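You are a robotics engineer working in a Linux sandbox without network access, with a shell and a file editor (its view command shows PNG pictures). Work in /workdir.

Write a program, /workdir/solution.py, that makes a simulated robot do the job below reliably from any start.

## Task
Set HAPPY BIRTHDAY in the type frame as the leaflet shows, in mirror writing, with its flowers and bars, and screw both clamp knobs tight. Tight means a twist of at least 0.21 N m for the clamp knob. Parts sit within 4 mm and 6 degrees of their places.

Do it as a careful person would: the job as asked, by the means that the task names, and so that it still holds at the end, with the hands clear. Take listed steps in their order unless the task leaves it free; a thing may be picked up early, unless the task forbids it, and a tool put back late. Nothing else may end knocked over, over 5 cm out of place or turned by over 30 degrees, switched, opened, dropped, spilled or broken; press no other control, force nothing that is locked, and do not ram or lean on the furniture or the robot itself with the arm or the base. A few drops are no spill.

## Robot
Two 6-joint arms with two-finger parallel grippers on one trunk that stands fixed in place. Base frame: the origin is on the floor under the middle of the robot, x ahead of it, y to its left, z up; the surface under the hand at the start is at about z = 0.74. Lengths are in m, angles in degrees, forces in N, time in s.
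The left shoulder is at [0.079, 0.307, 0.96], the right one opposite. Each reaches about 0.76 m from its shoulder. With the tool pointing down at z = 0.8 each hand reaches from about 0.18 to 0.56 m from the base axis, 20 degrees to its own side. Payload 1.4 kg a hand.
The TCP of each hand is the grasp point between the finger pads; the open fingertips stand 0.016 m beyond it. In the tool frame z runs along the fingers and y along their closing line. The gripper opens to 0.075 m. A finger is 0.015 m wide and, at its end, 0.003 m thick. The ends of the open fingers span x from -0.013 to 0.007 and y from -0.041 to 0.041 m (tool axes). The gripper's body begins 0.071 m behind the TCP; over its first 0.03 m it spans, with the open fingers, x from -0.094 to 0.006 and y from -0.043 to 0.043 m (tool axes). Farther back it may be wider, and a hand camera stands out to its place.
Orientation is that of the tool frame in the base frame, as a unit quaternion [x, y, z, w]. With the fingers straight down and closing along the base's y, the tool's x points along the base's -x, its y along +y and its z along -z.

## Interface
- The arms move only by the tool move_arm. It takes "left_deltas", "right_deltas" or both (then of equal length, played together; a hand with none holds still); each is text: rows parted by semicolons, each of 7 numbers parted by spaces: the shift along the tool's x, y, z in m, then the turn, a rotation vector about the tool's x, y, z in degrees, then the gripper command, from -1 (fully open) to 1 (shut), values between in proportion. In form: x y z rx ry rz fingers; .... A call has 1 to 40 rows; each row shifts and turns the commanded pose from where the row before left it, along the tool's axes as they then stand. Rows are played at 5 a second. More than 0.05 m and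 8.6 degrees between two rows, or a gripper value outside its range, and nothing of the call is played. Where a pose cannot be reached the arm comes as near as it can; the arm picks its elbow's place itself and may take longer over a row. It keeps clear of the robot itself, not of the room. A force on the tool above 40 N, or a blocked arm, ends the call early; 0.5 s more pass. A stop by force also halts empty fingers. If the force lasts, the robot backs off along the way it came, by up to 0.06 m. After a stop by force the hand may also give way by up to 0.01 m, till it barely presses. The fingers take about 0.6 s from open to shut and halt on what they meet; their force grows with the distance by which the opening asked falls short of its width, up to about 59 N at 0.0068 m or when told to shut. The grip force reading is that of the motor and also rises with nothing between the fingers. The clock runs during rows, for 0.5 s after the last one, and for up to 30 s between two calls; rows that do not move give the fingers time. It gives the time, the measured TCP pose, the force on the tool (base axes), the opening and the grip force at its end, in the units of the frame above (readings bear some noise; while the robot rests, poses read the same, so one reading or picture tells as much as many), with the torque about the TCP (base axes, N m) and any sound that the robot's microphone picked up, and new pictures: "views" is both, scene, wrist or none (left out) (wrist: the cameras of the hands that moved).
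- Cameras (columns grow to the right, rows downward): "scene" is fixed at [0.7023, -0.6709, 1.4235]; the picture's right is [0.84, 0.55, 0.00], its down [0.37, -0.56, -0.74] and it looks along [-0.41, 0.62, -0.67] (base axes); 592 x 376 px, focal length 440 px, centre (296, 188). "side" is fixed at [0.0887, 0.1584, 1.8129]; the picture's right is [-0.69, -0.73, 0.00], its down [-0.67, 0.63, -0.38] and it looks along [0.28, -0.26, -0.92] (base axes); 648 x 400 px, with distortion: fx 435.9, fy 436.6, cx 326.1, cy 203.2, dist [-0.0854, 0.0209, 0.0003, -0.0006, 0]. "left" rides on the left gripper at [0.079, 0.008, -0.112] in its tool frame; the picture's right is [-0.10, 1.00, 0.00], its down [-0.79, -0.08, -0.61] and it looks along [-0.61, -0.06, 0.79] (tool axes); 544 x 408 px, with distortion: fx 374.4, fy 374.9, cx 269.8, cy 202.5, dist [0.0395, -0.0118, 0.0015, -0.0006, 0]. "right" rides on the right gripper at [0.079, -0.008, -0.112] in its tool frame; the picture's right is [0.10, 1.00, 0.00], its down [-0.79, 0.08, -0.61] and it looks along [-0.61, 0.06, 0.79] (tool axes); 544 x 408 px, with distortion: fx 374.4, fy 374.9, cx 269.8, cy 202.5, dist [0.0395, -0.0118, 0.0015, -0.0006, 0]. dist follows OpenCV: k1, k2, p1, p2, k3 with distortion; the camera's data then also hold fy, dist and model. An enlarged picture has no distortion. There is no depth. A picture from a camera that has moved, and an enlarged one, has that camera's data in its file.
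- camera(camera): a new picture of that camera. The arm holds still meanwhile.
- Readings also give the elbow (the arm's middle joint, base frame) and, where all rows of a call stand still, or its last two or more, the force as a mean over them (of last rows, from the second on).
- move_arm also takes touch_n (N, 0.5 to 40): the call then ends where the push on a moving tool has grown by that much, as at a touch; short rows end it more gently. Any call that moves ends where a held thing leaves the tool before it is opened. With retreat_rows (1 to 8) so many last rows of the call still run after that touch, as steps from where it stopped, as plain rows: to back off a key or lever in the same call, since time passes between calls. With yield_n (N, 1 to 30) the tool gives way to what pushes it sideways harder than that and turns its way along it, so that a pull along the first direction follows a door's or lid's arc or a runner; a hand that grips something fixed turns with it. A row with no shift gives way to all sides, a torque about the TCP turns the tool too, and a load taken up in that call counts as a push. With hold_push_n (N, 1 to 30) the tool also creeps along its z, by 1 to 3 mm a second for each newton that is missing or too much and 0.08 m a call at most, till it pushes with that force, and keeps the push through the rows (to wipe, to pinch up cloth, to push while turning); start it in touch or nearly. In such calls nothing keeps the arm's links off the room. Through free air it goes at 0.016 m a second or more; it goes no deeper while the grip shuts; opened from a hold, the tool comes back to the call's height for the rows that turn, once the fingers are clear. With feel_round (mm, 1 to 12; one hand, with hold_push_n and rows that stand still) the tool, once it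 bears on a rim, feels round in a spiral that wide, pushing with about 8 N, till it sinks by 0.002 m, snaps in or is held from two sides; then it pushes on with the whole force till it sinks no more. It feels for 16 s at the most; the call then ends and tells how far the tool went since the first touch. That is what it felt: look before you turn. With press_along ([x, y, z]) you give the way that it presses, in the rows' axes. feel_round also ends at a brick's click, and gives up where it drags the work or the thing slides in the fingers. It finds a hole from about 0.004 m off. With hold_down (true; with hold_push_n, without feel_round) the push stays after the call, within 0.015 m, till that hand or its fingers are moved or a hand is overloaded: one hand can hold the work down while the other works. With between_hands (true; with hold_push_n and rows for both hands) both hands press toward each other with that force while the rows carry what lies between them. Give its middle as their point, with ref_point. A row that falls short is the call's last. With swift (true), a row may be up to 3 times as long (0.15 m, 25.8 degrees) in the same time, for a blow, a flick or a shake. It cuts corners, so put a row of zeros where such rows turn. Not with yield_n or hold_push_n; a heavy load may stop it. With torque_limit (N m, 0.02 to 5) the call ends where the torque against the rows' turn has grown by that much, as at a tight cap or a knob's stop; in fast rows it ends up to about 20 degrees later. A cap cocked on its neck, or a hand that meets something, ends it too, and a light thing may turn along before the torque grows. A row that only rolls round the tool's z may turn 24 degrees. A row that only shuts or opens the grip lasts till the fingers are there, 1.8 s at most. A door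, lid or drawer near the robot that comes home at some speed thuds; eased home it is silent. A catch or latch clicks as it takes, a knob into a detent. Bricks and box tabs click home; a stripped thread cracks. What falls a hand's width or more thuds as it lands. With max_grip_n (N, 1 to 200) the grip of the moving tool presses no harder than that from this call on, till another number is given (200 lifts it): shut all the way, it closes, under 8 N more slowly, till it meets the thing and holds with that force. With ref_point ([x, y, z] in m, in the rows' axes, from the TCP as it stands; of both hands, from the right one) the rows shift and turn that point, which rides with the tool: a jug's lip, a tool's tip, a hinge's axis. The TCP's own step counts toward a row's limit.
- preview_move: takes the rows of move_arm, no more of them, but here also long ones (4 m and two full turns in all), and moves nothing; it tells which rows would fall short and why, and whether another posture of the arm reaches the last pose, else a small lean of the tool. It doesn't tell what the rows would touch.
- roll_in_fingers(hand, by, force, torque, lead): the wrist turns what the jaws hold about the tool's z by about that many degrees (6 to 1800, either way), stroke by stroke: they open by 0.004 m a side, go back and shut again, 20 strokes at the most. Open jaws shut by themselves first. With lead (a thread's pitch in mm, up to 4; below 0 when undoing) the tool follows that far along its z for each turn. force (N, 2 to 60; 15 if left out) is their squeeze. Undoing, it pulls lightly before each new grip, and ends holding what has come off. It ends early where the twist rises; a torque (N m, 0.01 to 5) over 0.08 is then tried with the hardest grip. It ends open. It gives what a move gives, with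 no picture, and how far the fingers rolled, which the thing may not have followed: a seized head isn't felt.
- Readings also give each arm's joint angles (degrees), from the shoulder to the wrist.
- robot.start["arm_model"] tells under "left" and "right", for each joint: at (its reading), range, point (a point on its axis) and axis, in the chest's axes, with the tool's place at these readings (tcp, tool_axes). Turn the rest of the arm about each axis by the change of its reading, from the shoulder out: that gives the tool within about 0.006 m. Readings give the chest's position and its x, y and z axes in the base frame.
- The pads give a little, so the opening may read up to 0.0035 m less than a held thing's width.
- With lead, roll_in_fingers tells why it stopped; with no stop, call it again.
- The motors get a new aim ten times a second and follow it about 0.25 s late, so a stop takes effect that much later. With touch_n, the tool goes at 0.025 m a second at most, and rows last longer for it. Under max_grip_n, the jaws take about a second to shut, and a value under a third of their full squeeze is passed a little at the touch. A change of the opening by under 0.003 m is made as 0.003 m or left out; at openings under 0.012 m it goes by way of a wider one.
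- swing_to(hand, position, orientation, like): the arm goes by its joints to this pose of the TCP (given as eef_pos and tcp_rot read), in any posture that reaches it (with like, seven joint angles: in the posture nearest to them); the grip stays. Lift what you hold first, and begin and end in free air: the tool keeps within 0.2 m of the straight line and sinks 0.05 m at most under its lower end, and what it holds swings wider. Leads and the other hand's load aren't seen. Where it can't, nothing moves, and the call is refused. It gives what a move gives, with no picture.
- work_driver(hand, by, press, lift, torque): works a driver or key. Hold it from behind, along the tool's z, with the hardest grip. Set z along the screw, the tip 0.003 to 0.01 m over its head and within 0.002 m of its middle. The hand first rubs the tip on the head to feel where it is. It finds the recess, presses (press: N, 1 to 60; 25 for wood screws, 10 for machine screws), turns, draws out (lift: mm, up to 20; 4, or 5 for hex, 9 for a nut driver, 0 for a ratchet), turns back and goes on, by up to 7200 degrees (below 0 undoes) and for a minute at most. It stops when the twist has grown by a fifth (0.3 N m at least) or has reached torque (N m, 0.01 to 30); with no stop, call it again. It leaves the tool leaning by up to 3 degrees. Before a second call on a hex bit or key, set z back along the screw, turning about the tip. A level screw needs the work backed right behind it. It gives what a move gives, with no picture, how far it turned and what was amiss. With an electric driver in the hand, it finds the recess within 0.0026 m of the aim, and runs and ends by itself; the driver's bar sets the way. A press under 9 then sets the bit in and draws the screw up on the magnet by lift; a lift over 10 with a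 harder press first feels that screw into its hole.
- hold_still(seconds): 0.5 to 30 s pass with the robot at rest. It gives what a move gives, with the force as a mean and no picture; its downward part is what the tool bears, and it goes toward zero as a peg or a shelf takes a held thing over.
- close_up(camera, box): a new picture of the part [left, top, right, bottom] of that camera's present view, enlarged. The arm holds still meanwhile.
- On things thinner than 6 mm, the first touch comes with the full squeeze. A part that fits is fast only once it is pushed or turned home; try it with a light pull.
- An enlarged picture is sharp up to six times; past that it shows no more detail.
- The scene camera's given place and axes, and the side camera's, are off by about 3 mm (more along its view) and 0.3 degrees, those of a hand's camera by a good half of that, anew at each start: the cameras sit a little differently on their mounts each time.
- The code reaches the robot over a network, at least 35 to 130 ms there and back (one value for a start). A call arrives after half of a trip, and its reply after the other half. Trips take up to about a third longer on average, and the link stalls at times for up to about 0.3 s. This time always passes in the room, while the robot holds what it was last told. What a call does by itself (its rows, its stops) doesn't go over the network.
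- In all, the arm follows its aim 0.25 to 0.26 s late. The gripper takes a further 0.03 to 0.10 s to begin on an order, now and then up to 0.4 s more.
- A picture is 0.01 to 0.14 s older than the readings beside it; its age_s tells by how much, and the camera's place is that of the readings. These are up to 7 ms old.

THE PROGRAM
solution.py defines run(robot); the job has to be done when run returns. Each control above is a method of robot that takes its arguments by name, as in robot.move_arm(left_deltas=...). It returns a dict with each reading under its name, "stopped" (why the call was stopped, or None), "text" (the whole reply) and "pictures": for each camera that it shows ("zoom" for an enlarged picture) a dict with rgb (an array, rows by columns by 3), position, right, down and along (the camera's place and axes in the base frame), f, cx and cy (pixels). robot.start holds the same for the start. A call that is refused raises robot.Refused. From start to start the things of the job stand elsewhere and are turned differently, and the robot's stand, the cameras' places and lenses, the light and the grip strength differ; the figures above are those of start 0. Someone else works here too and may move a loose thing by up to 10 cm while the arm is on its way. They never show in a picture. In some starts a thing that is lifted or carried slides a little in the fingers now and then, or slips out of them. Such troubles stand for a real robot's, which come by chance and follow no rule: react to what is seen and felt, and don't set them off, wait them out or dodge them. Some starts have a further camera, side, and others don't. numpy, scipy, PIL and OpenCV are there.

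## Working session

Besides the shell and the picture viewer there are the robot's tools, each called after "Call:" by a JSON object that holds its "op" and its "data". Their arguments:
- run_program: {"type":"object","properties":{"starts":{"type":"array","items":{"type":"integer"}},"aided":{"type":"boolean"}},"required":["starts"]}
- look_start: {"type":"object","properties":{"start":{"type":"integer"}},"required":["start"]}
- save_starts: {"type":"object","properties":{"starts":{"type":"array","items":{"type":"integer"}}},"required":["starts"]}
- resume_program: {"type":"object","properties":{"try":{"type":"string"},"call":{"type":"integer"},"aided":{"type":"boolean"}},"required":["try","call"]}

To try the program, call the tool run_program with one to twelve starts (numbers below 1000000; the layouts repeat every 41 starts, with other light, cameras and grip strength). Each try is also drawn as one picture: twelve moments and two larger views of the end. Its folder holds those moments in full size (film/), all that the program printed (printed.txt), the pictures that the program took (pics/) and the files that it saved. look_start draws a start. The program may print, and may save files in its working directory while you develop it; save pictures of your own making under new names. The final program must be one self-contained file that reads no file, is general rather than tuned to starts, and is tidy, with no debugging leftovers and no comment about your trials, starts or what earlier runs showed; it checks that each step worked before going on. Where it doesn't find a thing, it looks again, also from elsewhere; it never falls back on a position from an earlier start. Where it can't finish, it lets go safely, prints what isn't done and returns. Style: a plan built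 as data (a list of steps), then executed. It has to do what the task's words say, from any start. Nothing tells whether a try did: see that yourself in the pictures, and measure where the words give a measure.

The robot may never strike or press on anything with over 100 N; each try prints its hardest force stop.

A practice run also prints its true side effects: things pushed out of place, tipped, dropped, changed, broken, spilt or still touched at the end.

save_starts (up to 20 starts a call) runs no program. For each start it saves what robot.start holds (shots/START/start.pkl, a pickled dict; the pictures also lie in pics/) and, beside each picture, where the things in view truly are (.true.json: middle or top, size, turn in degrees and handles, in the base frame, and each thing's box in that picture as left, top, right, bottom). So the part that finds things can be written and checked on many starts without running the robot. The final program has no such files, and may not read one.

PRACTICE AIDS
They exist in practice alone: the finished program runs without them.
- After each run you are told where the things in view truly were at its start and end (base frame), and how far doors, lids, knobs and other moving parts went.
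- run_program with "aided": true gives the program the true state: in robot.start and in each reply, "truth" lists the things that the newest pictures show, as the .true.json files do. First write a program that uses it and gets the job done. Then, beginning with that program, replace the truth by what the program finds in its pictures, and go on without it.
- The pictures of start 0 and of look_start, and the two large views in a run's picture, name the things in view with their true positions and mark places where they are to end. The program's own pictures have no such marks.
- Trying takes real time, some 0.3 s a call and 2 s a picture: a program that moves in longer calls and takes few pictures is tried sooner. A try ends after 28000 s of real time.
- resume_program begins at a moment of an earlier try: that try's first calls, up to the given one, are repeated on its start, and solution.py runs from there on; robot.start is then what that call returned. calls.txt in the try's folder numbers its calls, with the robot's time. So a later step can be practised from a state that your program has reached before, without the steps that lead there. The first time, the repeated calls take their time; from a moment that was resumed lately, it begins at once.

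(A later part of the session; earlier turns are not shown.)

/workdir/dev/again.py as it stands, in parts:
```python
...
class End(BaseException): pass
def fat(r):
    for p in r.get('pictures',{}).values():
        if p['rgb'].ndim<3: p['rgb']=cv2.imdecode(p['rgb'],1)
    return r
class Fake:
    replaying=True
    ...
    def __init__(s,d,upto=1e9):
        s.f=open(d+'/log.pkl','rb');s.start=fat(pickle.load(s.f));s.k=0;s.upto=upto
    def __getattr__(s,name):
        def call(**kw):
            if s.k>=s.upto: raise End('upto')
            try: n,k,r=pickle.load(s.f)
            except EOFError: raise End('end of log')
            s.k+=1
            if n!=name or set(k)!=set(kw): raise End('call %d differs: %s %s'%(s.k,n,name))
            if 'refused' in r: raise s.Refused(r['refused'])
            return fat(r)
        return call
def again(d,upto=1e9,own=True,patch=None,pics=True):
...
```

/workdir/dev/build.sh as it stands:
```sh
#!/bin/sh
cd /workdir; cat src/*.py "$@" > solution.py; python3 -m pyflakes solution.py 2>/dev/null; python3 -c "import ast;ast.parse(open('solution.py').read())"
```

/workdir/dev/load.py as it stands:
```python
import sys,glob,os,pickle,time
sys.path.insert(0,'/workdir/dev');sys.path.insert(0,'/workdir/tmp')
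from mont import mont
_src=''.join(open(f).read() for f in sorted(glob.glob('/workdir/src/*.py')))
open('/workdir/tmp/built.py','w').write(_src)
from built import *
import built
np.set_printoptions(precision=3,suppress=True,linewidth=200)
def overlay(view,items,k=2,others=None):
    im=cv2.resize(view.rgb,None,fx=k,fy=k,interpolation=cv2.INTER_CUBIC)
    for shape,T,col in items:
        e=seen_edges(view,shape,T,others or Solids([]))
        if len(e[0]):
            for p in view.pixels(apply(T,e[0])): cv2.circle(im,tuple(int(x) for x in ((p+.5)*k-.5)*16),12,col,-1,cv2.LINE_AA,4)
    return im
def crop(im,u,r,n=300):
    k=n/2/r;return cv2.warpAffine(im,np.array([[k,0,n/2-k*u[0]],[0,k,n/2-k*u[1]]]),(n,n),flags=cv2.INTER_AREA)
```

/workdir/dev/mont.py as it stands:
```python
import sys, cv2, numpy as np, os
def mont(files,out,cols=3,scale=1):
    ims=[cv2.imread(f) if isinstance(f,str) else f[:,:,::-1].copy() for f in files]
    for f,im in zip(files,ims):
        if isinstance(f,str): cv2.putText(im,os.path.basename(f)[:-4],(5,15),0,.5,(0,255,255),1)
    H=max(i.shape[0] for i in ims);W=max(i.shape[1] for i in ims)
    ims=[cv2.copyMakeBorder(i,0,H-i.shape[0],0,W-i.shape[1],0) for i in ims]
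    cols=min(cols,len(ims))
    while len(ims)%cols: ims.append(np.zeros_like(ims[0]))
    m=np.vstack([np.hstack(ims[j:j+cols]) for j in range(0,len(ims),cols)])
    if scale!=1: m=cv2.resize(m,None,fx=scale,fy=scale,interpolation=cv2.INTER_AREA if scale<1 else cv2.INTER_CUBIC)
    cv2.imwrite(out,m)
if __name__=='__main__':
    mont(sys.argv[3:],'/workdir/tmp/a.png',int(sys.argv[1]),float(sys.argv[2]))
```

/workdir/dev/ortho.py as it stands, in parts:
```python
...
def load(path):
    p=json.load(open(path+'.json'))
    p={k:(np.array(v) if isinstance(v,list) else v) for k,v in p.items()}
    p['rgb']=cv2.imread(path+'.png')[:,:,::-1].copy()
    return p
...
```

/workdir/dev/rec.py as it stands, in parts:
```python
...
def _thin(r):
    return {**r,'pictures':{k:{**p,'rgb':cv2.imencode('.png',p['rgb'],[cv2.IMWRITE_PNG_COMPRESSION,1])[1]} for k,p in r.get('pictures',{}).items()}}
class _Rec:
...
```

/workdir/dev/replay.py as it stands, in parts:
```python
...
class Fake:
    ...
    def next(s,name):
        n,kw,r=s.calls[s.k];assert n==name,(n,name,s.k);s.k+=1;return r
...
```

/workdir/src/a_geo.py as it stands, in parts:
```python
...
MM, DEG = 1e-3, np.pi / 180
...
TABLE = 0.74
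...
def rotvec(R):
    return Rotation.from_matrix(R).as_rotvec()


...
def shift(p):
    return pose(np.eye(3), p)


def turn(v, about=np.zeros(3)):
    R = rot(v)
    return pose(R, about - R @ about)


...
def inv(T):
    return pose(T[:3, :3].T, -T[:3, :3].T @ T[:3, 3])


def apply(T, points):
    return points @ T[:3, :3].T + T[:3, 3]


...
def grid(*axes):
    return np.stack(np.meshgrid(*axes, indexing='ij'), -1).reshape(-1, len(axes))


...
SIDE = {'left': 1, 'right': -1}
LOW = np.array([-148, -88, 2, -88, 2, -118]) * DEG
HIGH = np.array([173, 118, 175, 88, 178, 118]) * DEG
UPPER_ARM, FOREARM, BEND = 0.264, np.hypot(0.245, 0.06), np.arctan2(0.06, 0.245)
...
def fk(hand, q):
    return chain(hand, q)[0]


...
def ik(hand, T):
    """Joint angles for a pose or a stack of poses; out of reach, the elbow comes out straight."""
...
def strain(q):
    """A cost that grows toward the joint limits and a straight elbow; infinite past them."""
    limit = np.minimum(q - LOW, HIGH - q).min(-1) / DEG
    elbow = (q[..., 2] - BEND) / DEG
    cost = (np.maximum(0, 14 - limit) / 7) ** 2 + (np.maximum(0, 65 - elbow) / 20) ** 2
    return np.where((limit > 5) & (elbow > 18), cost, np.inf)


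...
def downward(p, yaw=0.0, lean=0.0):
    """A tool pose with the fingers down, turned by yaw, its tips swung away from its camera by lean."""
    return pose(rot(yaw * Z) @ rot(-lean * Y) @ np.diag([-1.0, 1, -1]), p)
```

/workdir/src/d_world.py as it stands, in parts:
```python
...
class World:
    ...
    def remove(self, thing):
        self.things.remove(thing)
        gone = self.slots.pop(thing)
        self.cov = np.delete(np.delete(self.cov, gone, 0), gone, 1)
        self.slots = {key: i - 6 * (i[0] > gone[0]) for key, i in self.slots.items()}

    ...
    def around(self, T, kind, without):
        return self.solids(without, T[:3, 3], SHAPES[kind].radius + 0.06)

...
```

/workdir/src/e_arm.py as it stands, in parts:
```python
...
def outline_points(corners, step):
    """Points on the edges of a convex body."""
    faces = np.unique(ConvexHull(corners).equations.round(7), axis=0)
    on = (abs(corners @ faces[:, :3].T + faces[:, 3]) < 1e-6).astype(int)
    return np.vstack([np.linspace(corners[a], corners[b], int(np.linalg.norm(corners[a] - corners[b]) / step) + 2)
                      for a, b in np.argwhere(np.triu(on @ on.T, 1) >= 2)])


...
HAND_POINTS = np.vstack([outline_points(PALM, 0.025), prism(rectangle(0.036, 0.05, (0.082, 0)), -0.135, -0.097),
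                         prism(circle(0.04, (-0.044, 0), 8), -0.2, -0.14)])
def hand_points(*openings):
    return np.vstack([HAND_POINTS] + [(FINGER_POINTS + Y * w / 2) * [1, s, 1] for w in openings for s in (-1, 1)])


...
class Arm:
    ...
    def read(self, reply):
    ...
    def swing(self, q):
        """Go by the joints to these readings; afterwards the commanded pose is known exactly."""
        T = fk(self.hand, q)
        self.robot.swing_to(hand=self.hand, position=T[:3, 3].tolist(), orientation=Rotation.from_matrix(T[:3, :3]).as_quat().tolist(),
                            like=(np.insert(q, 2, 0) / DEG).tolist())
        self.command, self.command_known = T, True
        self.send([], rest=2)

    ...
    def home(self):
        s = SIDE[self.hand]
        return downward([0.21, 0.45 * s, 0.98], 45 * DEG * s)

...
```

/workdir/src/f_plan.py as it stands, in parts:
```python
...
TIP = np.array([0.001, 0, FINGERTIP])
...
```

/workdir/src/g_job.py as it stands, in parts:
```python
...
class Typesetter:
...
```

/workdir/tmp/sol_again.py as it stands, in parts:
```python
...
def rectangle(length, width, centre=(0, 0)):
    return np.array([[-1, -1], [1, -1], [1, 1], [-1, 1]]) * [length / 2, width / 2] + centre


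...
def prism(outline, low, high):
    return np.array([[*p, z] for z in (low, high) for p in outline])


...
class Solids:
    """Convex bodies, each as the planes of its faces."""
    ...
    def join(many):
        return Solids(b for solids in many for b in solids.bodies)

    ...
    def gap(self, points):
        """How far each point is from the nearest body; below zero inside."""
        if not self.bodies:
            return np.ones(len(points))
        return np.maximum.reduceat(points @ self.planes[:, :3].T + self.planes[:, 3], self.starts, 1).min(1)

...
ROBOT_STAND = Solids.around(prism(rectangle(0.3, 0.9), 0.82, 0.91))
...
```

```bash
cd /workdir/runs/012_start0; grep -v "scan\|grasp" out.txt | awk '$1>=321' | cut -c1-130 | head -48; python3 - <<'E'
import pickle
f=open('log.pkl','rb');pickle.load(f);k=0
while True:
    try:n,kw,r=pickle.load(f)
    except EOFError:break
    k+=1
    if k in(355,364,365,399,400,401): print(k,n,r['text'][:600].replace('\n',' | '))
E
ls o03[2-9]*.jpg o04*.jpg | tr '\n' ' '
```

```text
 321   527   lies False [ 0. -0. -0. -0. -0. -0.]
 321   527 move R left cost 7.6 relay [ 0.234 -0.003] [ 7.134 -0.    25.256] [-0.5    0.    -0.866] 0.0479
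 325   534   pick miss [-2.2  1.9  2.6  0.5  0.2  0.3]
 329   539   pick set  [ 0.3 -0.5  2.3 -0.2 -0.5 -0. ]
 330   540   width 0.029 0.0299 58.3
 336   547   put miss [-1.7  1.3  1.   0.8 -0.4  0.1]
 340   552   put set  [-1.3  0.8  1.2  0.6 -0.5 -0.3]
 342   554   put down [-1.7  1.3  3.9  0.2  0.1 -0.3]
 345   558   lies True [-1.8  0.3  0.  -0.   0.   0.1]
 345   558 move R left cost 7.7 relay [0.223 0.   ] [ 7.134 -0.    25.256] [-0.5    0.    -0.866] 0.0479
 349   562   pick miss [-1.9  2.3 13.1  0.6  0.2 -0.1]
 353   568   pick set  [-3.5  4.6 10.8  1.5  0.9 -0.3]
 354   570   width 0.0288 0.0299 58.7
 360   577   put miss [-3.2  3.4 12.1  0.   1.   0.1]
 364   583   put set  [-4.5  6.7  8.8  1.   1.4  0.1]
 366   586   put down [-3.6  4.5  9.9  1.3 -0.2  0.3]
 369   588   lies True [-4.   7.1  0.  -0.   0.  -3.4]
 369   588 move R left cost 7.8 relay [0.221 0.006] [-0.    -3.763 24.983] [ 0.     0.174 -0.985] 0.0394
 373   596   pick miss [-3.6  5.2  8.7  1.2  0.7  0.1]
 377   602   pick set  [-2.   4.1  7.   1.   0.2  0. ]
 378   602   width 0.0204 0.0214 58.8
 384   611   put miss [-3.4  5.7  6.9  1.8  0.4 -0. ]
 388   617   put set  [-2.2  4.6  5.8  1.4  0.4  0.6]
 390   619   put down [-3.4  6.9  7.   0.2  0.7  0.3]
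 393   622   lies True [-3.2  5.8  0.  -0.  -0.  -1.3]
 393   622 move R left cost 7.0 relay [0.222 0.005] [ 0.     1.794 25.331] [-0.    -0.174 -0.985] 0.0394
 397   626   pick miss [-7.1 12.1 42.3  2.2  1.1 -0.1]
 401   632   pick set  [-5.3  9.9 42.8  4.1  1.8 -0. ]
 402   633   width 0.0 0.0214 41.0
 402   633 Traceback (most recent call last):
  File "solution.py", line 1639, in run
    job.bring(c,block_seat(x-DEPTH/2,y+WIDTH[c]/2,WIDTH[c],k==0,k==len(row)-1));y+=WIDTH[c]
    ~~~~~~~~~^^^^^^^^^^^^^^^^^^^^^^^^^^^^^^^^^^^^^^^^^^^^^^^^^^^^^^^^^^^^^^^^^^
  File "solution.py", line 1570, in bring
    self.pick(arm, thing, grip, opening)
    ~~~~~~~~~^^^^^^^^^^^^^^^^^^^^^^^^^^^
  File "solution.py", line 1491, in pick
    raise Trouble(f'the fingers did not close on the {thing.kind}')
<run_path>.Trouble: the fingers did not close on the R
o0321.jpg o0323.jpg o0325.jpg o0332.jpg o0334.jpg o0336.jpg o0342.jpg o0345.jpg o0347.jpg o0349.jpg o0356.jpg o0358.jpg o0360.jpg o0366.jpg o0369.jpg o0371.jpg o0373.jpg o0380.jpg o0382.jpg o0384.jpg o0390.jpg o0393.jpg o0395.jpg o0397.jpg Traceback (most recent call last):
  File "<stdin>", line 2, in <module>
FileNotFoundError: [Errno 2] No such file or directory: 'log.pkl'
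ls: cannot access 'o04*.jpg': No such file or directory
```

```bash
cd /workdir/runs/012_start0; ls | grep -v jpg; du -sh .; ls *.jpg | wc -l; ls pics | wc -l; ls pics | tail -4; tail -3 calls.txt; cat printed.txt; grep -c camera calls.txt; cat pics/$(ls pics | tail -2 | head -1); python3 ../../dev/mont.py 3 0.5 o0321.jpg o0349.jpg o0397.jpg
```

```text
calls.txt
film
film.png
out.txt
pics
printed.txt
solution.py
51M	.
138
284
439_left.json
439_left.png
441_left.json
441_left.png
400 630.7 s move_arm
401 632.1 s move_arm
402 633.1 s move_arm
593 s
138
{"position": [0.2167, 0.1141, 0.9102], "right": [0.997, -0.0622, -0.0455], "down": [-0.0087, -0.6776, 0.7353], "along": [-0.0766, -0.7327, -0.6762], "f": 374.4, "cx": 269.8, "cy": 202.5, "fy": 374.9, "dist": [0.0395, -0.0118, 0.0015, -0.0006, 0], "model": "radial", "age_s": 0.054}
```

View /workdir/runs/012_start0/film.png

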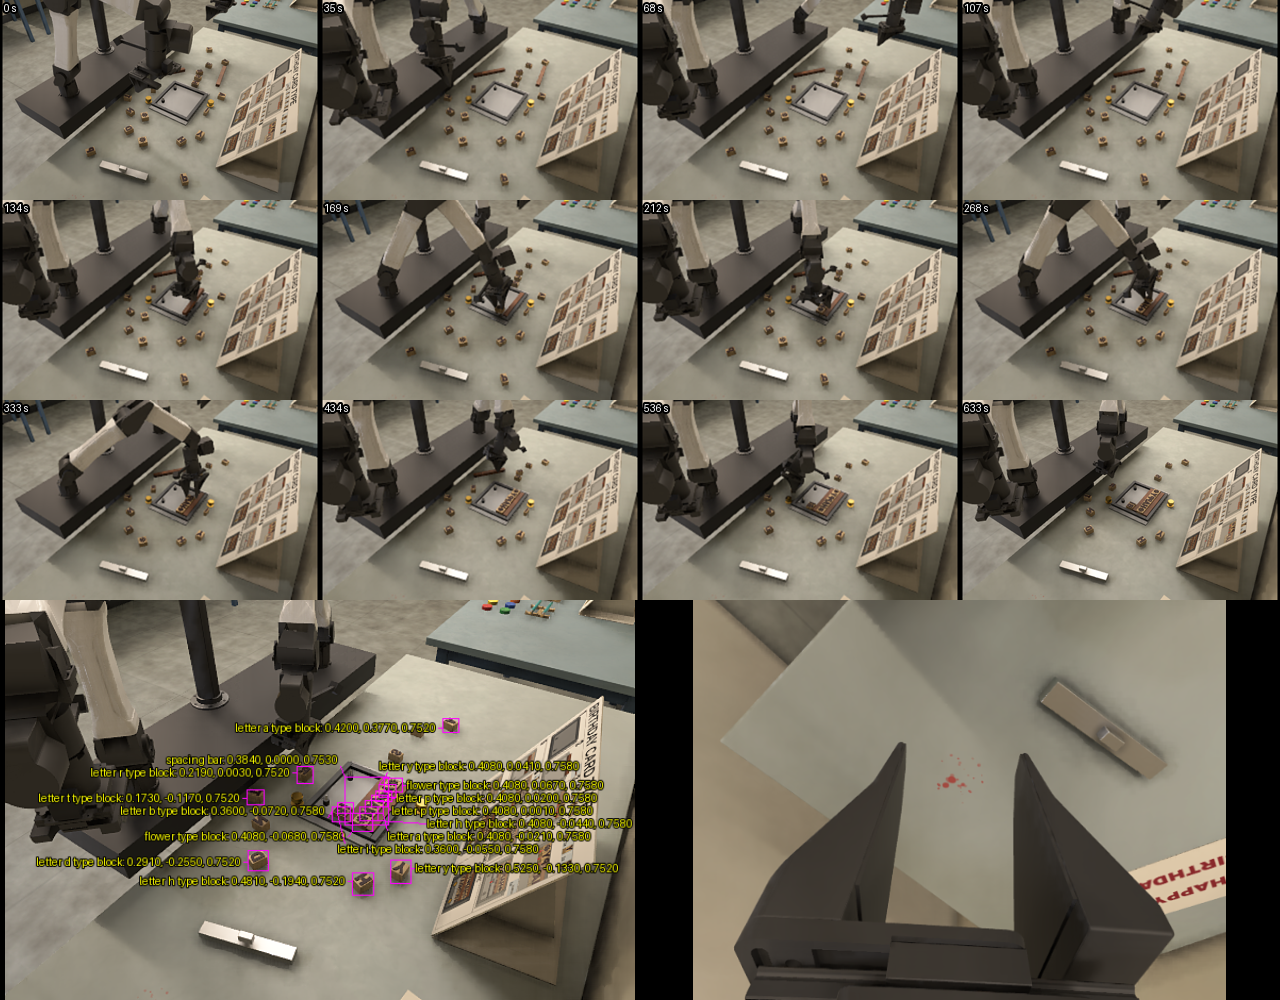

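```bash
cd /workdir; python3 - <<'E'
p='dev/rec.py';s=open(p).read()
s=s.replace("'rgb':cv2.imencode('.png',p['rgb'],[cv2.IMWRITE_PNG_COMPRESSION,1])[1]","'rgb':None")
open(p,'w').write(s)
p='dev/again.py';s=open(p).read()
s=s.replace('''def fat(r):
    for p in r.get('pictures',{}).values():
        if p['rgb'].ndim<3: p['rgb']=cv2.imdecode(p['rgb'],1)
    return r
''','')
s=s.replace('''        s.f=open(d+'/log.pkl','rb');s.start=fat(pickle.load(s.f));s.k=0;s.upto=upto
''','''        s.files=sorted(glob.glob(d+'/pics/*.png'),key=lambda f:int(os.path.basename(f).split('_')[0]))
        s.f=open(d+'/log.pkl','rb');s.start=s.fat(pickle.load(s.f));s.k=0;s.upto=upto
    def fat(s,r):
        for name,p in r.get('pictures',{}).items():
            f=next(f for f in s.files if f.endswith('_'+name+'.png'));s.files.remove(f)
            if p['rgb'] is None: p['rgb']=cv2.imread(f)[...,::-1].copy()
        return r
''').replace("return fat(r)","return s.fat(r)")
open(p,'w').write(s)
E
cat > dev/x4.py <<'E'

def run(robot):
    job=Typesetter(robot);rng=np.random.default_rng(0);data=[]
    for arm in job.arms.values(): arm.swing(ik(arm.hand,arm.home()))
    for h,s in SIDE.items():
        arm=job.arms[h]
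        for k in range(500):
            if k%50==0:
                y0=s*rng.uniform(0,.45);r0=rng.uniform(-90,90)*DEG
                T=downward([.3,y0,.86]);q=ik(h,T);q[5]=r0;T=fk(h,q);T[:3,3]=[.3,y0,.86];arm.swing(ik(h,T))
            for _ in range(9999):
                p=[rng.uniform(.15,.27),y0+rng.uniform(-.12,.12),rng.uniform(.755,.82)]
                T=downward(p,rng.uniform(-180,180)*DEG,rng.uniform(-20,40)*DEG);q=ik(h,T)
                if strain(q)<3 and abs(q[5]-r0)<50*DEG and -.01<ROBOT_STAND.gap(apply(T,hand_points(.04))).min()<.07: break
            d=inv(arm.command)@T
            r=robot.preview_move(**{h+'_deltas':' '.join('%.6f'%v for v in (*d[:3,3],*(rotvec(d[:3,:3])/DEG),0))})
            data.append((h,arm.command,T,r))
        arm.swing(ik(h,arm.home()))
    _pickle.dump(data,open('data.pkl','wb'))
E
sh dev/build.sh dev/rec.py dev/x4.py
```

```text
(no output)
```

Call:
{"op": "run_program", "data": {"starts": [0]}}

```text
start 0: the program ran to its end; ended at 146 s after 1048 calls; force stops 0; side effects: none; picture: runs/013_start0/film.png
truly, at the start (base frame, m): flower type block middle [0.366, -0.27, 0.752], turned 138.0 degrees; letter h type block middle [0.481, -0.194, 0.752], turned 160.0 degrees; letter a type block middle [0.508, 0.114, 0.752], turned -83.0 degrees; letter p type block middle [0.243, -0.402, 0.752], turned -32.0 degrees; letter p type block middle [0.561, -0.317, 0.752], turned -135.0 degrees; letter y type block middle [0.298, 0.448, 0.752], turned 130.0 degrees; flower type block middle [0.3, -0.166, 0.752], turned 49.0 degrees; letter b type block middle [0.348, 0.222, 0.752], turned -44.0 degrees; letter i type block middle [0.492, -0.008, 0.752], turned -1.0 degrees; letter r type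 block middle [0.232, -0.007, 0.752], turned 32.0 degrees; letter t type block middle [0.173, -0.117, 0.752], turned -76.0 degrees; letter h type block middle [0.372, 0.129, 0.752], turned 95.0 degrees; letter d type block middle [0.291, -0.255, 0.752], turned -22.0 degrees; letter a type block middle [0.42, 0.377, 0.752], turned -107.0 degrees; letter y type block middle [0.525, -0.133, 0.752], turned 178.0 degrees; spacing bar middle [0.222, 0.146, 0.747], turned -128.0 degrees
truly, at the end (base frame, m): flower type block middle [0.366, -0.27, 0.752], turned 138.0 degrees; letter h type block middle [0.481, -0.194, 0.752], turned 160.0 degrees; letter a type block middle [0.508, 0.114, 0.752], turned -83.0 degrees; letter p type block middle [0.243, -0.402, 0.752], turned -32.0 degrees; letter p type block middle [0.561, -0.317, 0.752], turned -135.0 degrees; letter y type block middle [0.298, 0.448, 0.752], turned 130.0 degrees; flower type block middle [0.3, -0.166, 0.752], turned 49.0 degrees; letter b type block middle [0.348, 0.222, 0.752], turned -44.0 degrees; letter i type block middle [0.492, -0.008, 0.752], turned -1.0 degrees; letter r type block middle [0.232, -0.007, 0.752], turned 32.0 degrees; letter t type block middle [0.173, -0.117, 0.752], turned -76.0 degrees; letter h type block middle [0.372, 0.129, 0.752], turned 95.0 degrees; letter d type block middle [0.291, -0.255, 0.752], turned -22.0 degrees; letter a type block middle [0.42, 0.377, 0.752], turned -107.0 degrees; letter y type block middle [0.525, -0.133, 0.752], turned 178.0 degrees; spacing bar middle [0.222, 0.146, 0.747], turned -128.0 degrees
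```

```bash
cd /workdir; cat > tmp/t6.py <<'E'
import sys;sys.path.insert(0,'dev')
from load import *
import collections,re
D=pickle.load(open('runs/013_start0/data.pkl','rb'))
print(D[0][3].keys())
c=collections.Counter(re.sub(r'[-\d.]+','#',d[3]['text']) for d in D)
for t,n in c.most_common(8): print(n,next(d[3]['text'] for d in D if re.sub(r'[-\d.]+','#',d[3]['text'])==t)[:500])
E
python3 tmp/t6.py
```

```text
dict_keys(['stopped', 'text', 'every row is in reach', 'pictures'])
694 every row is in reach
106 right hand would fall short: row 1 (row 1: the arm would meet the robot's body; short by 0.012 m and 3.0 degrees; no clear posture reaches the last pose from here; it does with the tool turned by [-9.0, 12.0, 0.0] degrees about the base axes)
95 left hand would fall short: row 1 (row 1: the arm would meet the robot's body; short by 0.013 m and 8.0 degrees; no clear posture reaches the last pose from here; it does with the tool turned by [9.0, 12.0, -2.0] degrees about the base axes)
55 right hand would fall short: row 1 (row 1: the arm would meet the robot's body; short by 0.026 m and 10.0 degrees; no clear posture reaches the last pose from here)
45 left hand would fall short: row 1 (row 1: the arm would meet the robot's body; short by 0.031 m and 9.0 degrees; no clear posture reaches the last pose from here)
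5 right hand would fall short: row 1 (row 1: the arm would meet the robot's body; short by 0.035 m and 13.0 degrees; another posture of the arm reaches the last pose)
```

```bash
cd /workdir; cat > tmp/t7.py <<'E'
import sys;sys.path.insert(0,'dev')
from load import *
from scipy.optimize import minimize
D=pickle.load(open('runs/013_start0/data.pkl','rb'))
bad=np.array(['short' in d[3]['text'] for d in D]);T=np.array([d[2] for d in D]);S=np.array([SIDE[d[0]] for d in D])
g=np.array([ROBOT_STAND.gap(apply(t,hand_points(.04))).min() for t in T])
for lo in np.arange(-.01,.07,.01): m=(g>=lo)&(g<lo+.01);print('%.2f'%lo,m.sum(),bad[m].sum(),end=' | ')
print()
Q=np.array([ik(d[0],d[2]) for d in D])
# frames: tool (mirrored for right), link5 (tool without the roll)
def frames(i):
    h=D[i][0];q=Q[i].copy();q[5]=0;A=fk(h,q);q[4]=np.pi/2;B=fk(h,q);M=np.diag([1,S[i],1,1])
    return T[i]@M,A@M,B@M
F=np.array([frames(i) for i in range(len(D))])
def box(P,b):
    d=np.stack([P[...,0]-b[0],abs(P[...,1])-.45,P[...,2]-b[2],b[1]-P[...,2]],-1)
    return np.linalg.norm(np.maximum(d,0),axis=-1)+np.minimum(d.max(-1),0)
def gaps(v,fr):
    b=[.14,v[0],v[1]];s=v[2:].reshape(-1,4)
    P=np.einsum('nkij,kj->nki',F[:,fr,:3,:3],s[:,:3])+F[:,fr,:3,3]
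    return (box(P,b)-s[:,3]).min(1)
def loss(v,fr,w): 
    z=gaps(v,fr)/w*np.where(bad,1,-1);return np.logaddexp(0,z).sum()+1e4*((v[:2]-[.835,.893])**2).sum()
rng=np.random.default_rng(0)
fr=[0,0,0,0,0,0,0,1,1,2];s=[[.082,.008,-.115,.03],[0,.04,-.085,.02],[0,-.04,-.085,.02],[-.085,.04,-.085,.02],[-.085,-.04,-.085,.02],[-.044,0,-.13,.04],[.03,0,-.14,.02],[-.044,0,-.17,.04],[-.044,.04,-.17,.03],[-.11,0,-.17,.04]]
v=np.r_[.835,.893,np.ravel(s)]
for w in (.006,.003,.0015):
    v=minimize(loss,v,(fr,w),method='L-BFGS-B',options=dict(maxiter=300,maxfun=30000)).x
    G=gaps(v,fr);print(w,((G<0)!=bad).sum(),G[bad].max(),G[~bad].min())
print(v[:2]);s=v[2:].reshape(-1,4)
P=np.einsum('nkij,kj->nki',F[:,fr,:3,:3],s[:,:3])+F[:,fr,:3,3];w=(box(P,[.14,*v[:2]])-s[:,3]).argmin(1)
for k in range(len(fr)): print(fr[k],s[k],((w==k)&bad).sum())
E
time python3 tmp/t7.py
```

```text
-0.01 246 156 | 0.00 221 104 | 0.01 172 44 | 0.02 138 2 | 0.03 107 0 | 0.04 74 0 | 0.05 33 0 | 0.06 9 0 | Traceback (most recent call last):
  File "/workdir/tmp/t7.py", line 28, in <module>
    v=minimize(loss,v,(fr,w),method='L-BFGS-B',options=dict(maxiter=300,maxfun=30000)).x
      ~~~~~~~~^^^^^^^^^^^^^^^^^^^^^^^^^^^^^^^^^^^^^^^^^^^^^^^^^^^^^^^^^^^^^^^^^^^^^^^^
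    res = _minimize_lbfgsb(fun, x0, args, jac, bounds,
                           callback=callback, **options)
    sf = _prepare_scalar_function(fun, x0, jac=jac, args=args, epsilon=eps,
                                  bounds=bounds,
                                  finite_diff_rel_step=finite_diff_rel_step,
                                  workers=workers)
    sf = ScalarFunction(fun, x0, args, grad, hess,
                        finite_diff_rel_step, bounds, epsilon=epsilon,
                        workers=workers)
    self._update_fun()
    ~~~~~~~~~~~~~~~~^^
    fx = self._wrapped_fun(self.x)
    fx = self.f(np.copy(x), *self.args)
  File "/workdir/tmp/t7.py", line 23, in loss
    z=gaps(v,fr)/w*np.where(bad,1,-1);return np.logaddexp(0,z).sum()+1e4*((v[:2]-[.835,.893])**2).sum()
      ~~~~^^^^^^
  File "/workdir/tmp/t7.py", line 20, in gaps
    P=np.einsum('nkij,kj->nki',F[:,fr,:3,:3],s[:,:3])+F[:,fr,:3,3]
      ~~~~~~~~~~~~~~~~~~~~~~~~~~~~~~~~~~~~~~~~~~~~~~~^~~~~~~~~~~~~
ValueError: operands could not be broadcast together with shapes (1000,10,3) (10,1000,3) 

real	0m1.153s
user	0m1.096s
sys	0m0.082s
```

```bash
cd /workdir; sed -i "s/F\[:,fr,:3,3\]/F[:,fr][...,:3,3]/g; s/F\[:,fr,:3,:3\]/F[:,fr][...,:3,:3]/g" tmp/t7.py; time python3 tmp/t7.py
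```

```text
-0.01 246 156 | 0.00 221 104 | 0.01 172 44 | 0.02 138 2 | 0.03 107 0 | 0.04 74 0 | 0.05 33 0 | 0.06 9 0 | 
0.006 52 0.027004069063705782 -0.017312665427523494
0.003 47 0.026411631727987883 -0.02920566268847713
0.0015 45 0.026626282011425362 -0.029216962396680465
[0.821 0.891]
0 [ 0.061  0.005 -0.154  0.042] 19
0 [ 0.023  0.079 -0.059  0.   ] 59
0 [ 0.004 -0.038 -0.058  0.045] 122
0 [-0.061  0.054 -0.088  0.034] 34
0 [-0.082 -0.058 -0.075  0.027] 72
0 [-0.044  0.    -0.13   0.04 ] 0
0 [ 0.031 -0.001 -0.141  0.021] 0
1 [-0.044  0.    -0.17   0.04 ] 0
1 [-0.044  0.04  -0.17   0.03 ] 0
2 [-0.11  0.   -0.17  0.04] 0
real	0m48.399s
user	1m2.367s
sys	0m0.284s
```

```bash
cd /workdir; cat > tmp/t7.py <<'E'
import sys;sys.path.insert(0,'dev')
from load import *
from scipy.optimize import minimize
D=pickle.load(open('runs/013_start0/data.pkl','rb'))
D=[d for d in D if 'another posture' not in d[3]['text']]
bad=np.array(['short' in d[3]['text'] for d in D]);T=np.array([d[2] for d in D]);S=np.array([SIDE[d[0]] for d in D])
def box(P,b):
    d=np.stack([P[...,0]-b[0],abs(P[...,1])-.45,P[...,2]-b[2],b[1]-P[...,2]],-1)
    return np.linalg.norm(np.maximum(d,0),axis=-1)+np.minimum(d.max(-1),0)
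# carve: a tool-frame point is free if it is ever within the margin of the slab in a good pose
G=grid(np.arange(-.14,.14,.005),np.arange(-.13,.13,.005),np.arange(-.22,0,.005))
ims=[]
for s in (1,-1):
    m=np.full(len(G),1.)
    for t in T[~bad&(S==s)]: m=np.minimum(m,box(apply(t,G),[.14,.835,.893]))
    m=m.reshape(56,52,44)
    for ax in (0,1,2):
        im=np.clip(m.max(ax)/.05*255,0,255).astype(np.uint8);im=cv2.resize(cv2.applyColorMap(im,cv2.COLORMAP_JET),None,fx=7,fy=7,interpolation=0)
        ims.append(im[...,::-1])
mont(ims,'tmp/a.png',3)
def gaps(v):
    x0,x1,y,z0,z1,yy,xx0,xx1,zz0,zz1,cx,cy,cz0,cz1=v
    P=np.vstack([grid([x0,x1],[-y,y],np.linspace(z0,z1,3)),grid([xx0,xx1],[-yy,yy],[zz0,zz1]),grid([cx],[-cy,cy],[cz0,cz1])])
    return box(np.einsum('nij,kj->nki',T[:,:3,:3],P)+T[:,None,:3,3],[.14,.835,.893]).min(1)-.01
def loss(v,w): return np.logaddexp(0,gaps(v)/w*np.where(bad,1,-1)).sum()
v=np.array([-.094,.006,.05,-.12,-.07,.07,-.06,-.02,-.09,-.07,.1,.025,-.135,-.1])
for w in (.004,.002,.001):
    v=minimize(loss,v,(w,),method='Powell').x
    G=gaps(v);print(w,((G<0)!=bad).sum(),np.sort(G[bad])[-5:],np.sort(G[~bad])[:5],v)
E
time python3 tmp/t7.py
```

```text
Traceback (most recent call last):
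  File "/workdir/tmp/t7.py", line 16, in <module>
    m=m.reshape(56,52,44)
ValueError: cannot reshape array of size 130416 into shape (56,52,44)

real	0m7.457s
user	0m11.022s
sys	0m2.021s
```

View /workdir/tmp/a.png

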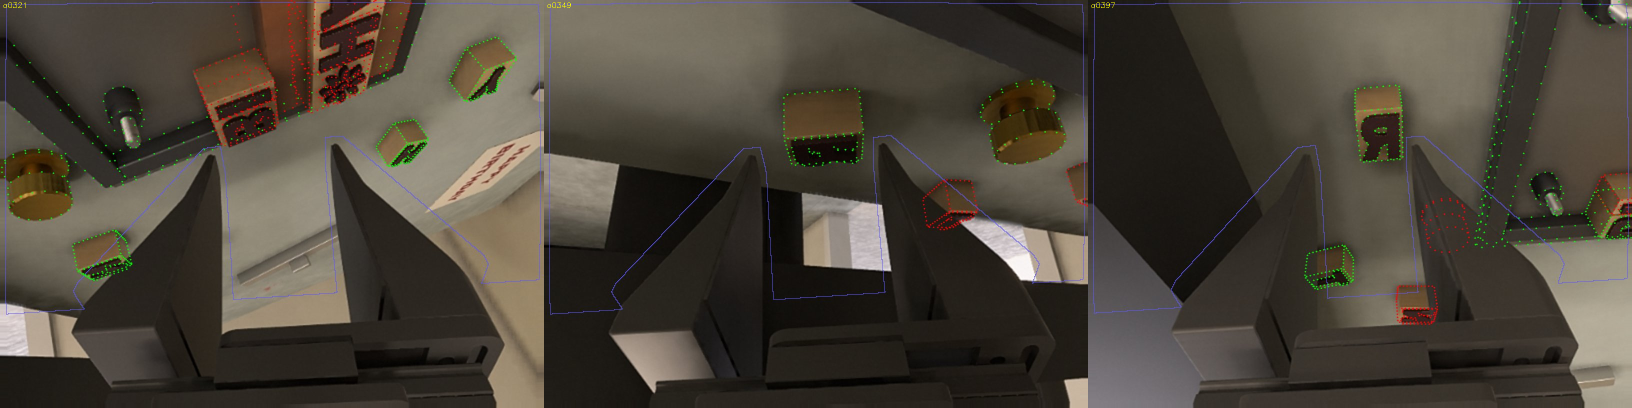

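```bash
cd /workdir; sed -i 's/m=m.reshape(56,52,44)/m=m.reshape(57,52,44)/' tmp/t7.py; time python3 tmp/t7.py
```

```text
0.004 64 [0.01  0.012 0.014 0.031 0.036] [-0.022 -0.02  -0.014 -0.012 -0.009] [ 0.03  -4.859  0.061 -0.141 -0.055  0.077 -0.093 -0.043 -0.197 -0.078 -0.241  0.028 -0.16  -0.091]
0.002 63 [0.009 0.013 0.014 0.031 0.035] [-0.022 -0.02  -0.014 -0.013 -0.009] [ 0.031 -4.859  0.06  -0.139 -0.055  0.077 -0.093 -0.042  2.391 -0.079 -0.239  0.029 -0.159 -0.091]
0.001 65 [0.008 0.012 0.013 0.029 0.034] [-0.022 -0.02  -0.012 -0.011 -0.01 ] [ 0.032 -4.859  0.061 -0.14   0.01   0.077 -0.093 -0.041  2.391 -0.079 -0.239  0.029 -0.159 -0.091]
real	0m42.950s
user	0m47.753s
sys	0m3.849s
```

View /workdir/tmp/a.png

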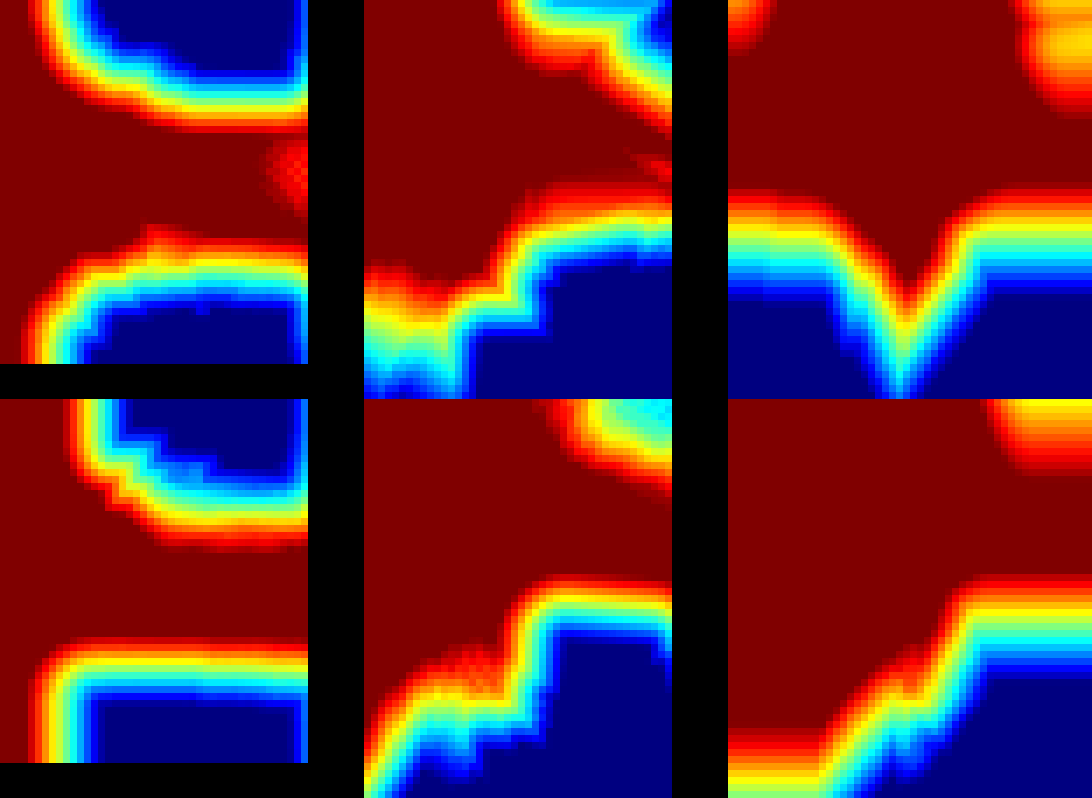

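```bash
cd /workdir; cat > tmp/t8.py <<'E'
import sys;sys.path.insert(0,'dev')
from load import *
D=pickle.load(open('runs/013_start0/data.pkl','rb'))
D=[d for d in D if 'another posture' not in d[3]['text']]
bad=np.array(['short' in d[3]['text'] for d in D]);T=np.array([d[2] for d in D])
SL=Solids.around(prism(rectangle(0.28, 0.9), 0.835, 0.893))
def pts(y,x0,x1,z0,z1,cx,cy):
    return np.vstack([outline_points(prism(rectangle(x1-x0,2*y,((x0+x1)/2,0)),z0,z1),.02),outline_points(prism(rectangle(cx-.02,2*cy,((cx+.02)/2,0)),-.145,-.1),.02)])
def ev(P):
    g=np.array([SL.gap(apply(t,P)).min() for t in T]);th=np.sort(g[bad])[-6];return th,(g[~bad]<th).sum(),np.sort(g[bad])[-3:]
print(ev(hand_points(.075)),ev(hand_points(.04)))
v=np.array([.06,-.094,.01,-.12,-.05,.1,.025]);best=ev(pts(*v));rng=np.random.default_rng(0)
for k in range(250):
    w=v+rng.normal(0,.006,7)*(rng.random(7)<.4);e=ev(pts(*w))
    if e[1]<=best[1]: v,best=w,e
print(v,best)
P=pts(*v);g=np.array([SL.gap(apply(t,P)).min() for t in T])
for i in np.flatnonzero(bad)[np.argsort(-g[bad])[:6]]: print(g[i],D[i][0],T[i][:3,3],T[i][:3,0],T[i][:3,2],D[i][3]['text'][75:120])
E
time python3 tmp/t8.py
```

```text
(np.float64(0.02492779801809386), np.int64(270), array([0.026, 0.026, 0.028])) (np.float64(0.028549068605670552), np.int64(293), array([0.029, 0.031, 0.031]))
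[ 0.059 -0.079  0.002 -0.121 -0.06   0.049  0.004] (np.float64(0.028583763397244943), np.int64(69), array([0.036, 0.039, 0.057]))
0.056770379746828886 right [ 0.256 -0.205  0.756] [-0.82  -0.554 -0.143] [ 0.119  0.08  -0.99 ] ody; short by 0.003 m and 1.0 degrees; no cle
0.03854155014532479 right [ 0.26  -0.135  0.781] [-0.572  0.684 -0.454] [ 0.291 -0.348 -0.891] ody; short by 0.014 m and 3.0 degrees; no cle
0.03600720130847751 left [0.254 0.217 0.78 ] [-0.588 -0.697 -0.411] [ 0.265  0.314 -0.912] dy; short by 0.011 m and 3.0 degrees; no clea
0.03126833425153788 left [0.194 0.248 0.818] [-0.748  0.583  0.317] [-0.25   0.195 -0.948] dy; short by 0.004 m and 1.0 degrees; no clea
0.02924057826884513 left [0.213 0.31  0.808] [-0.999 -0.     0.052] [-0.052 -0.    -0.999] dy; short by 0.008 m and 2.0 degrees; no clea
0.028583763397244943 left [0.244 0.087 0.777] [ 0.263  0.95  -0.167] [-0.044 -0.161 -0.986] dy; short by 0.009 m and 1.0 degrees; no clea
real	0m5.230s
user	0m4.691s
sys	0m0.076s
```

```bash
cd /workdir; cat > tmp/t9.py <<'E'
import sys;sys.path.insert(0,'dev')
from load import *
def reach(z,opening,maxtilt,bend=12,clear=.012):
    best=(0,);P=hand_points(opening)
    for pitch in range(20,91,3):
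      for roll in range(0,116,5):
       for sw in (0,-15,15):
        T=turn(sw*DEG*Z)@turn(-pitch*DEG*Y)@downward(np.zeros(3),roll*DEG)@shift(-TIP)
        tilt=abs(np.arcsin(T[2,1]))/DEG
        if tilt>maxtilt: continue
        p=apply(T,P)[:,2]+z
        if p[:len(HAND_POINTS)].min()<clear or p.min()<.002: continue
        r=np.arange(.5,.8,.002);Ts=np.array([T]*len(r));Ts[:,:3,3]+=np.c_[.06+r,0*r+.3,0*r+TABLE+z]
        q=ik('left',Ts);ok=(q[:,2]>BEND+bend*DEG)&(np.minimum(q-LOW,HIGH-q).min(1)>4*DEG)
        if ok.any(): best=max(best,(r[ok].max().round(3),pitch,roll,sw,round(tilt)))
    return best
for t in (0,10,20,30,40): print('pinch',t,reach(.012,.04,t),reach(.016,.04,t))
print('press',reach(.024,0,90),reach(.024,0,90,20),'behind',reach(.012,0,90))
E
python3 tmp/t9.py
```

```text
pinch 0 (np.float64(0.69), 47, 0, 0, 0) (np.float64(0.7), 50, 0, 0, 0)
pinch 10 (np.float64(0.69), 47, 10, 0, 7) (np.float64(0.7), 50, 0, 0, 0)
pinch 20 (np.float64(0.69), 47, 20, 15, 14) (np.float64(0.7), 50, 0, 0, 0)
pinch 30 (np.float64(0.69), 47, 20, 15, 14) (np.float64(0.706), 50, 35, 15, 26)
pinch 40 (np.float64(0.69), 47, 20, 15, 14) (np.float64(0.706), 50, 35, 15, 26)
press (np.float64(0.758), 62, 90, 15, 62) (np.float64(0.754), 62, 90, 15, 62) behind (np.float64(0.746), 56, 90, 15, 56)
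```

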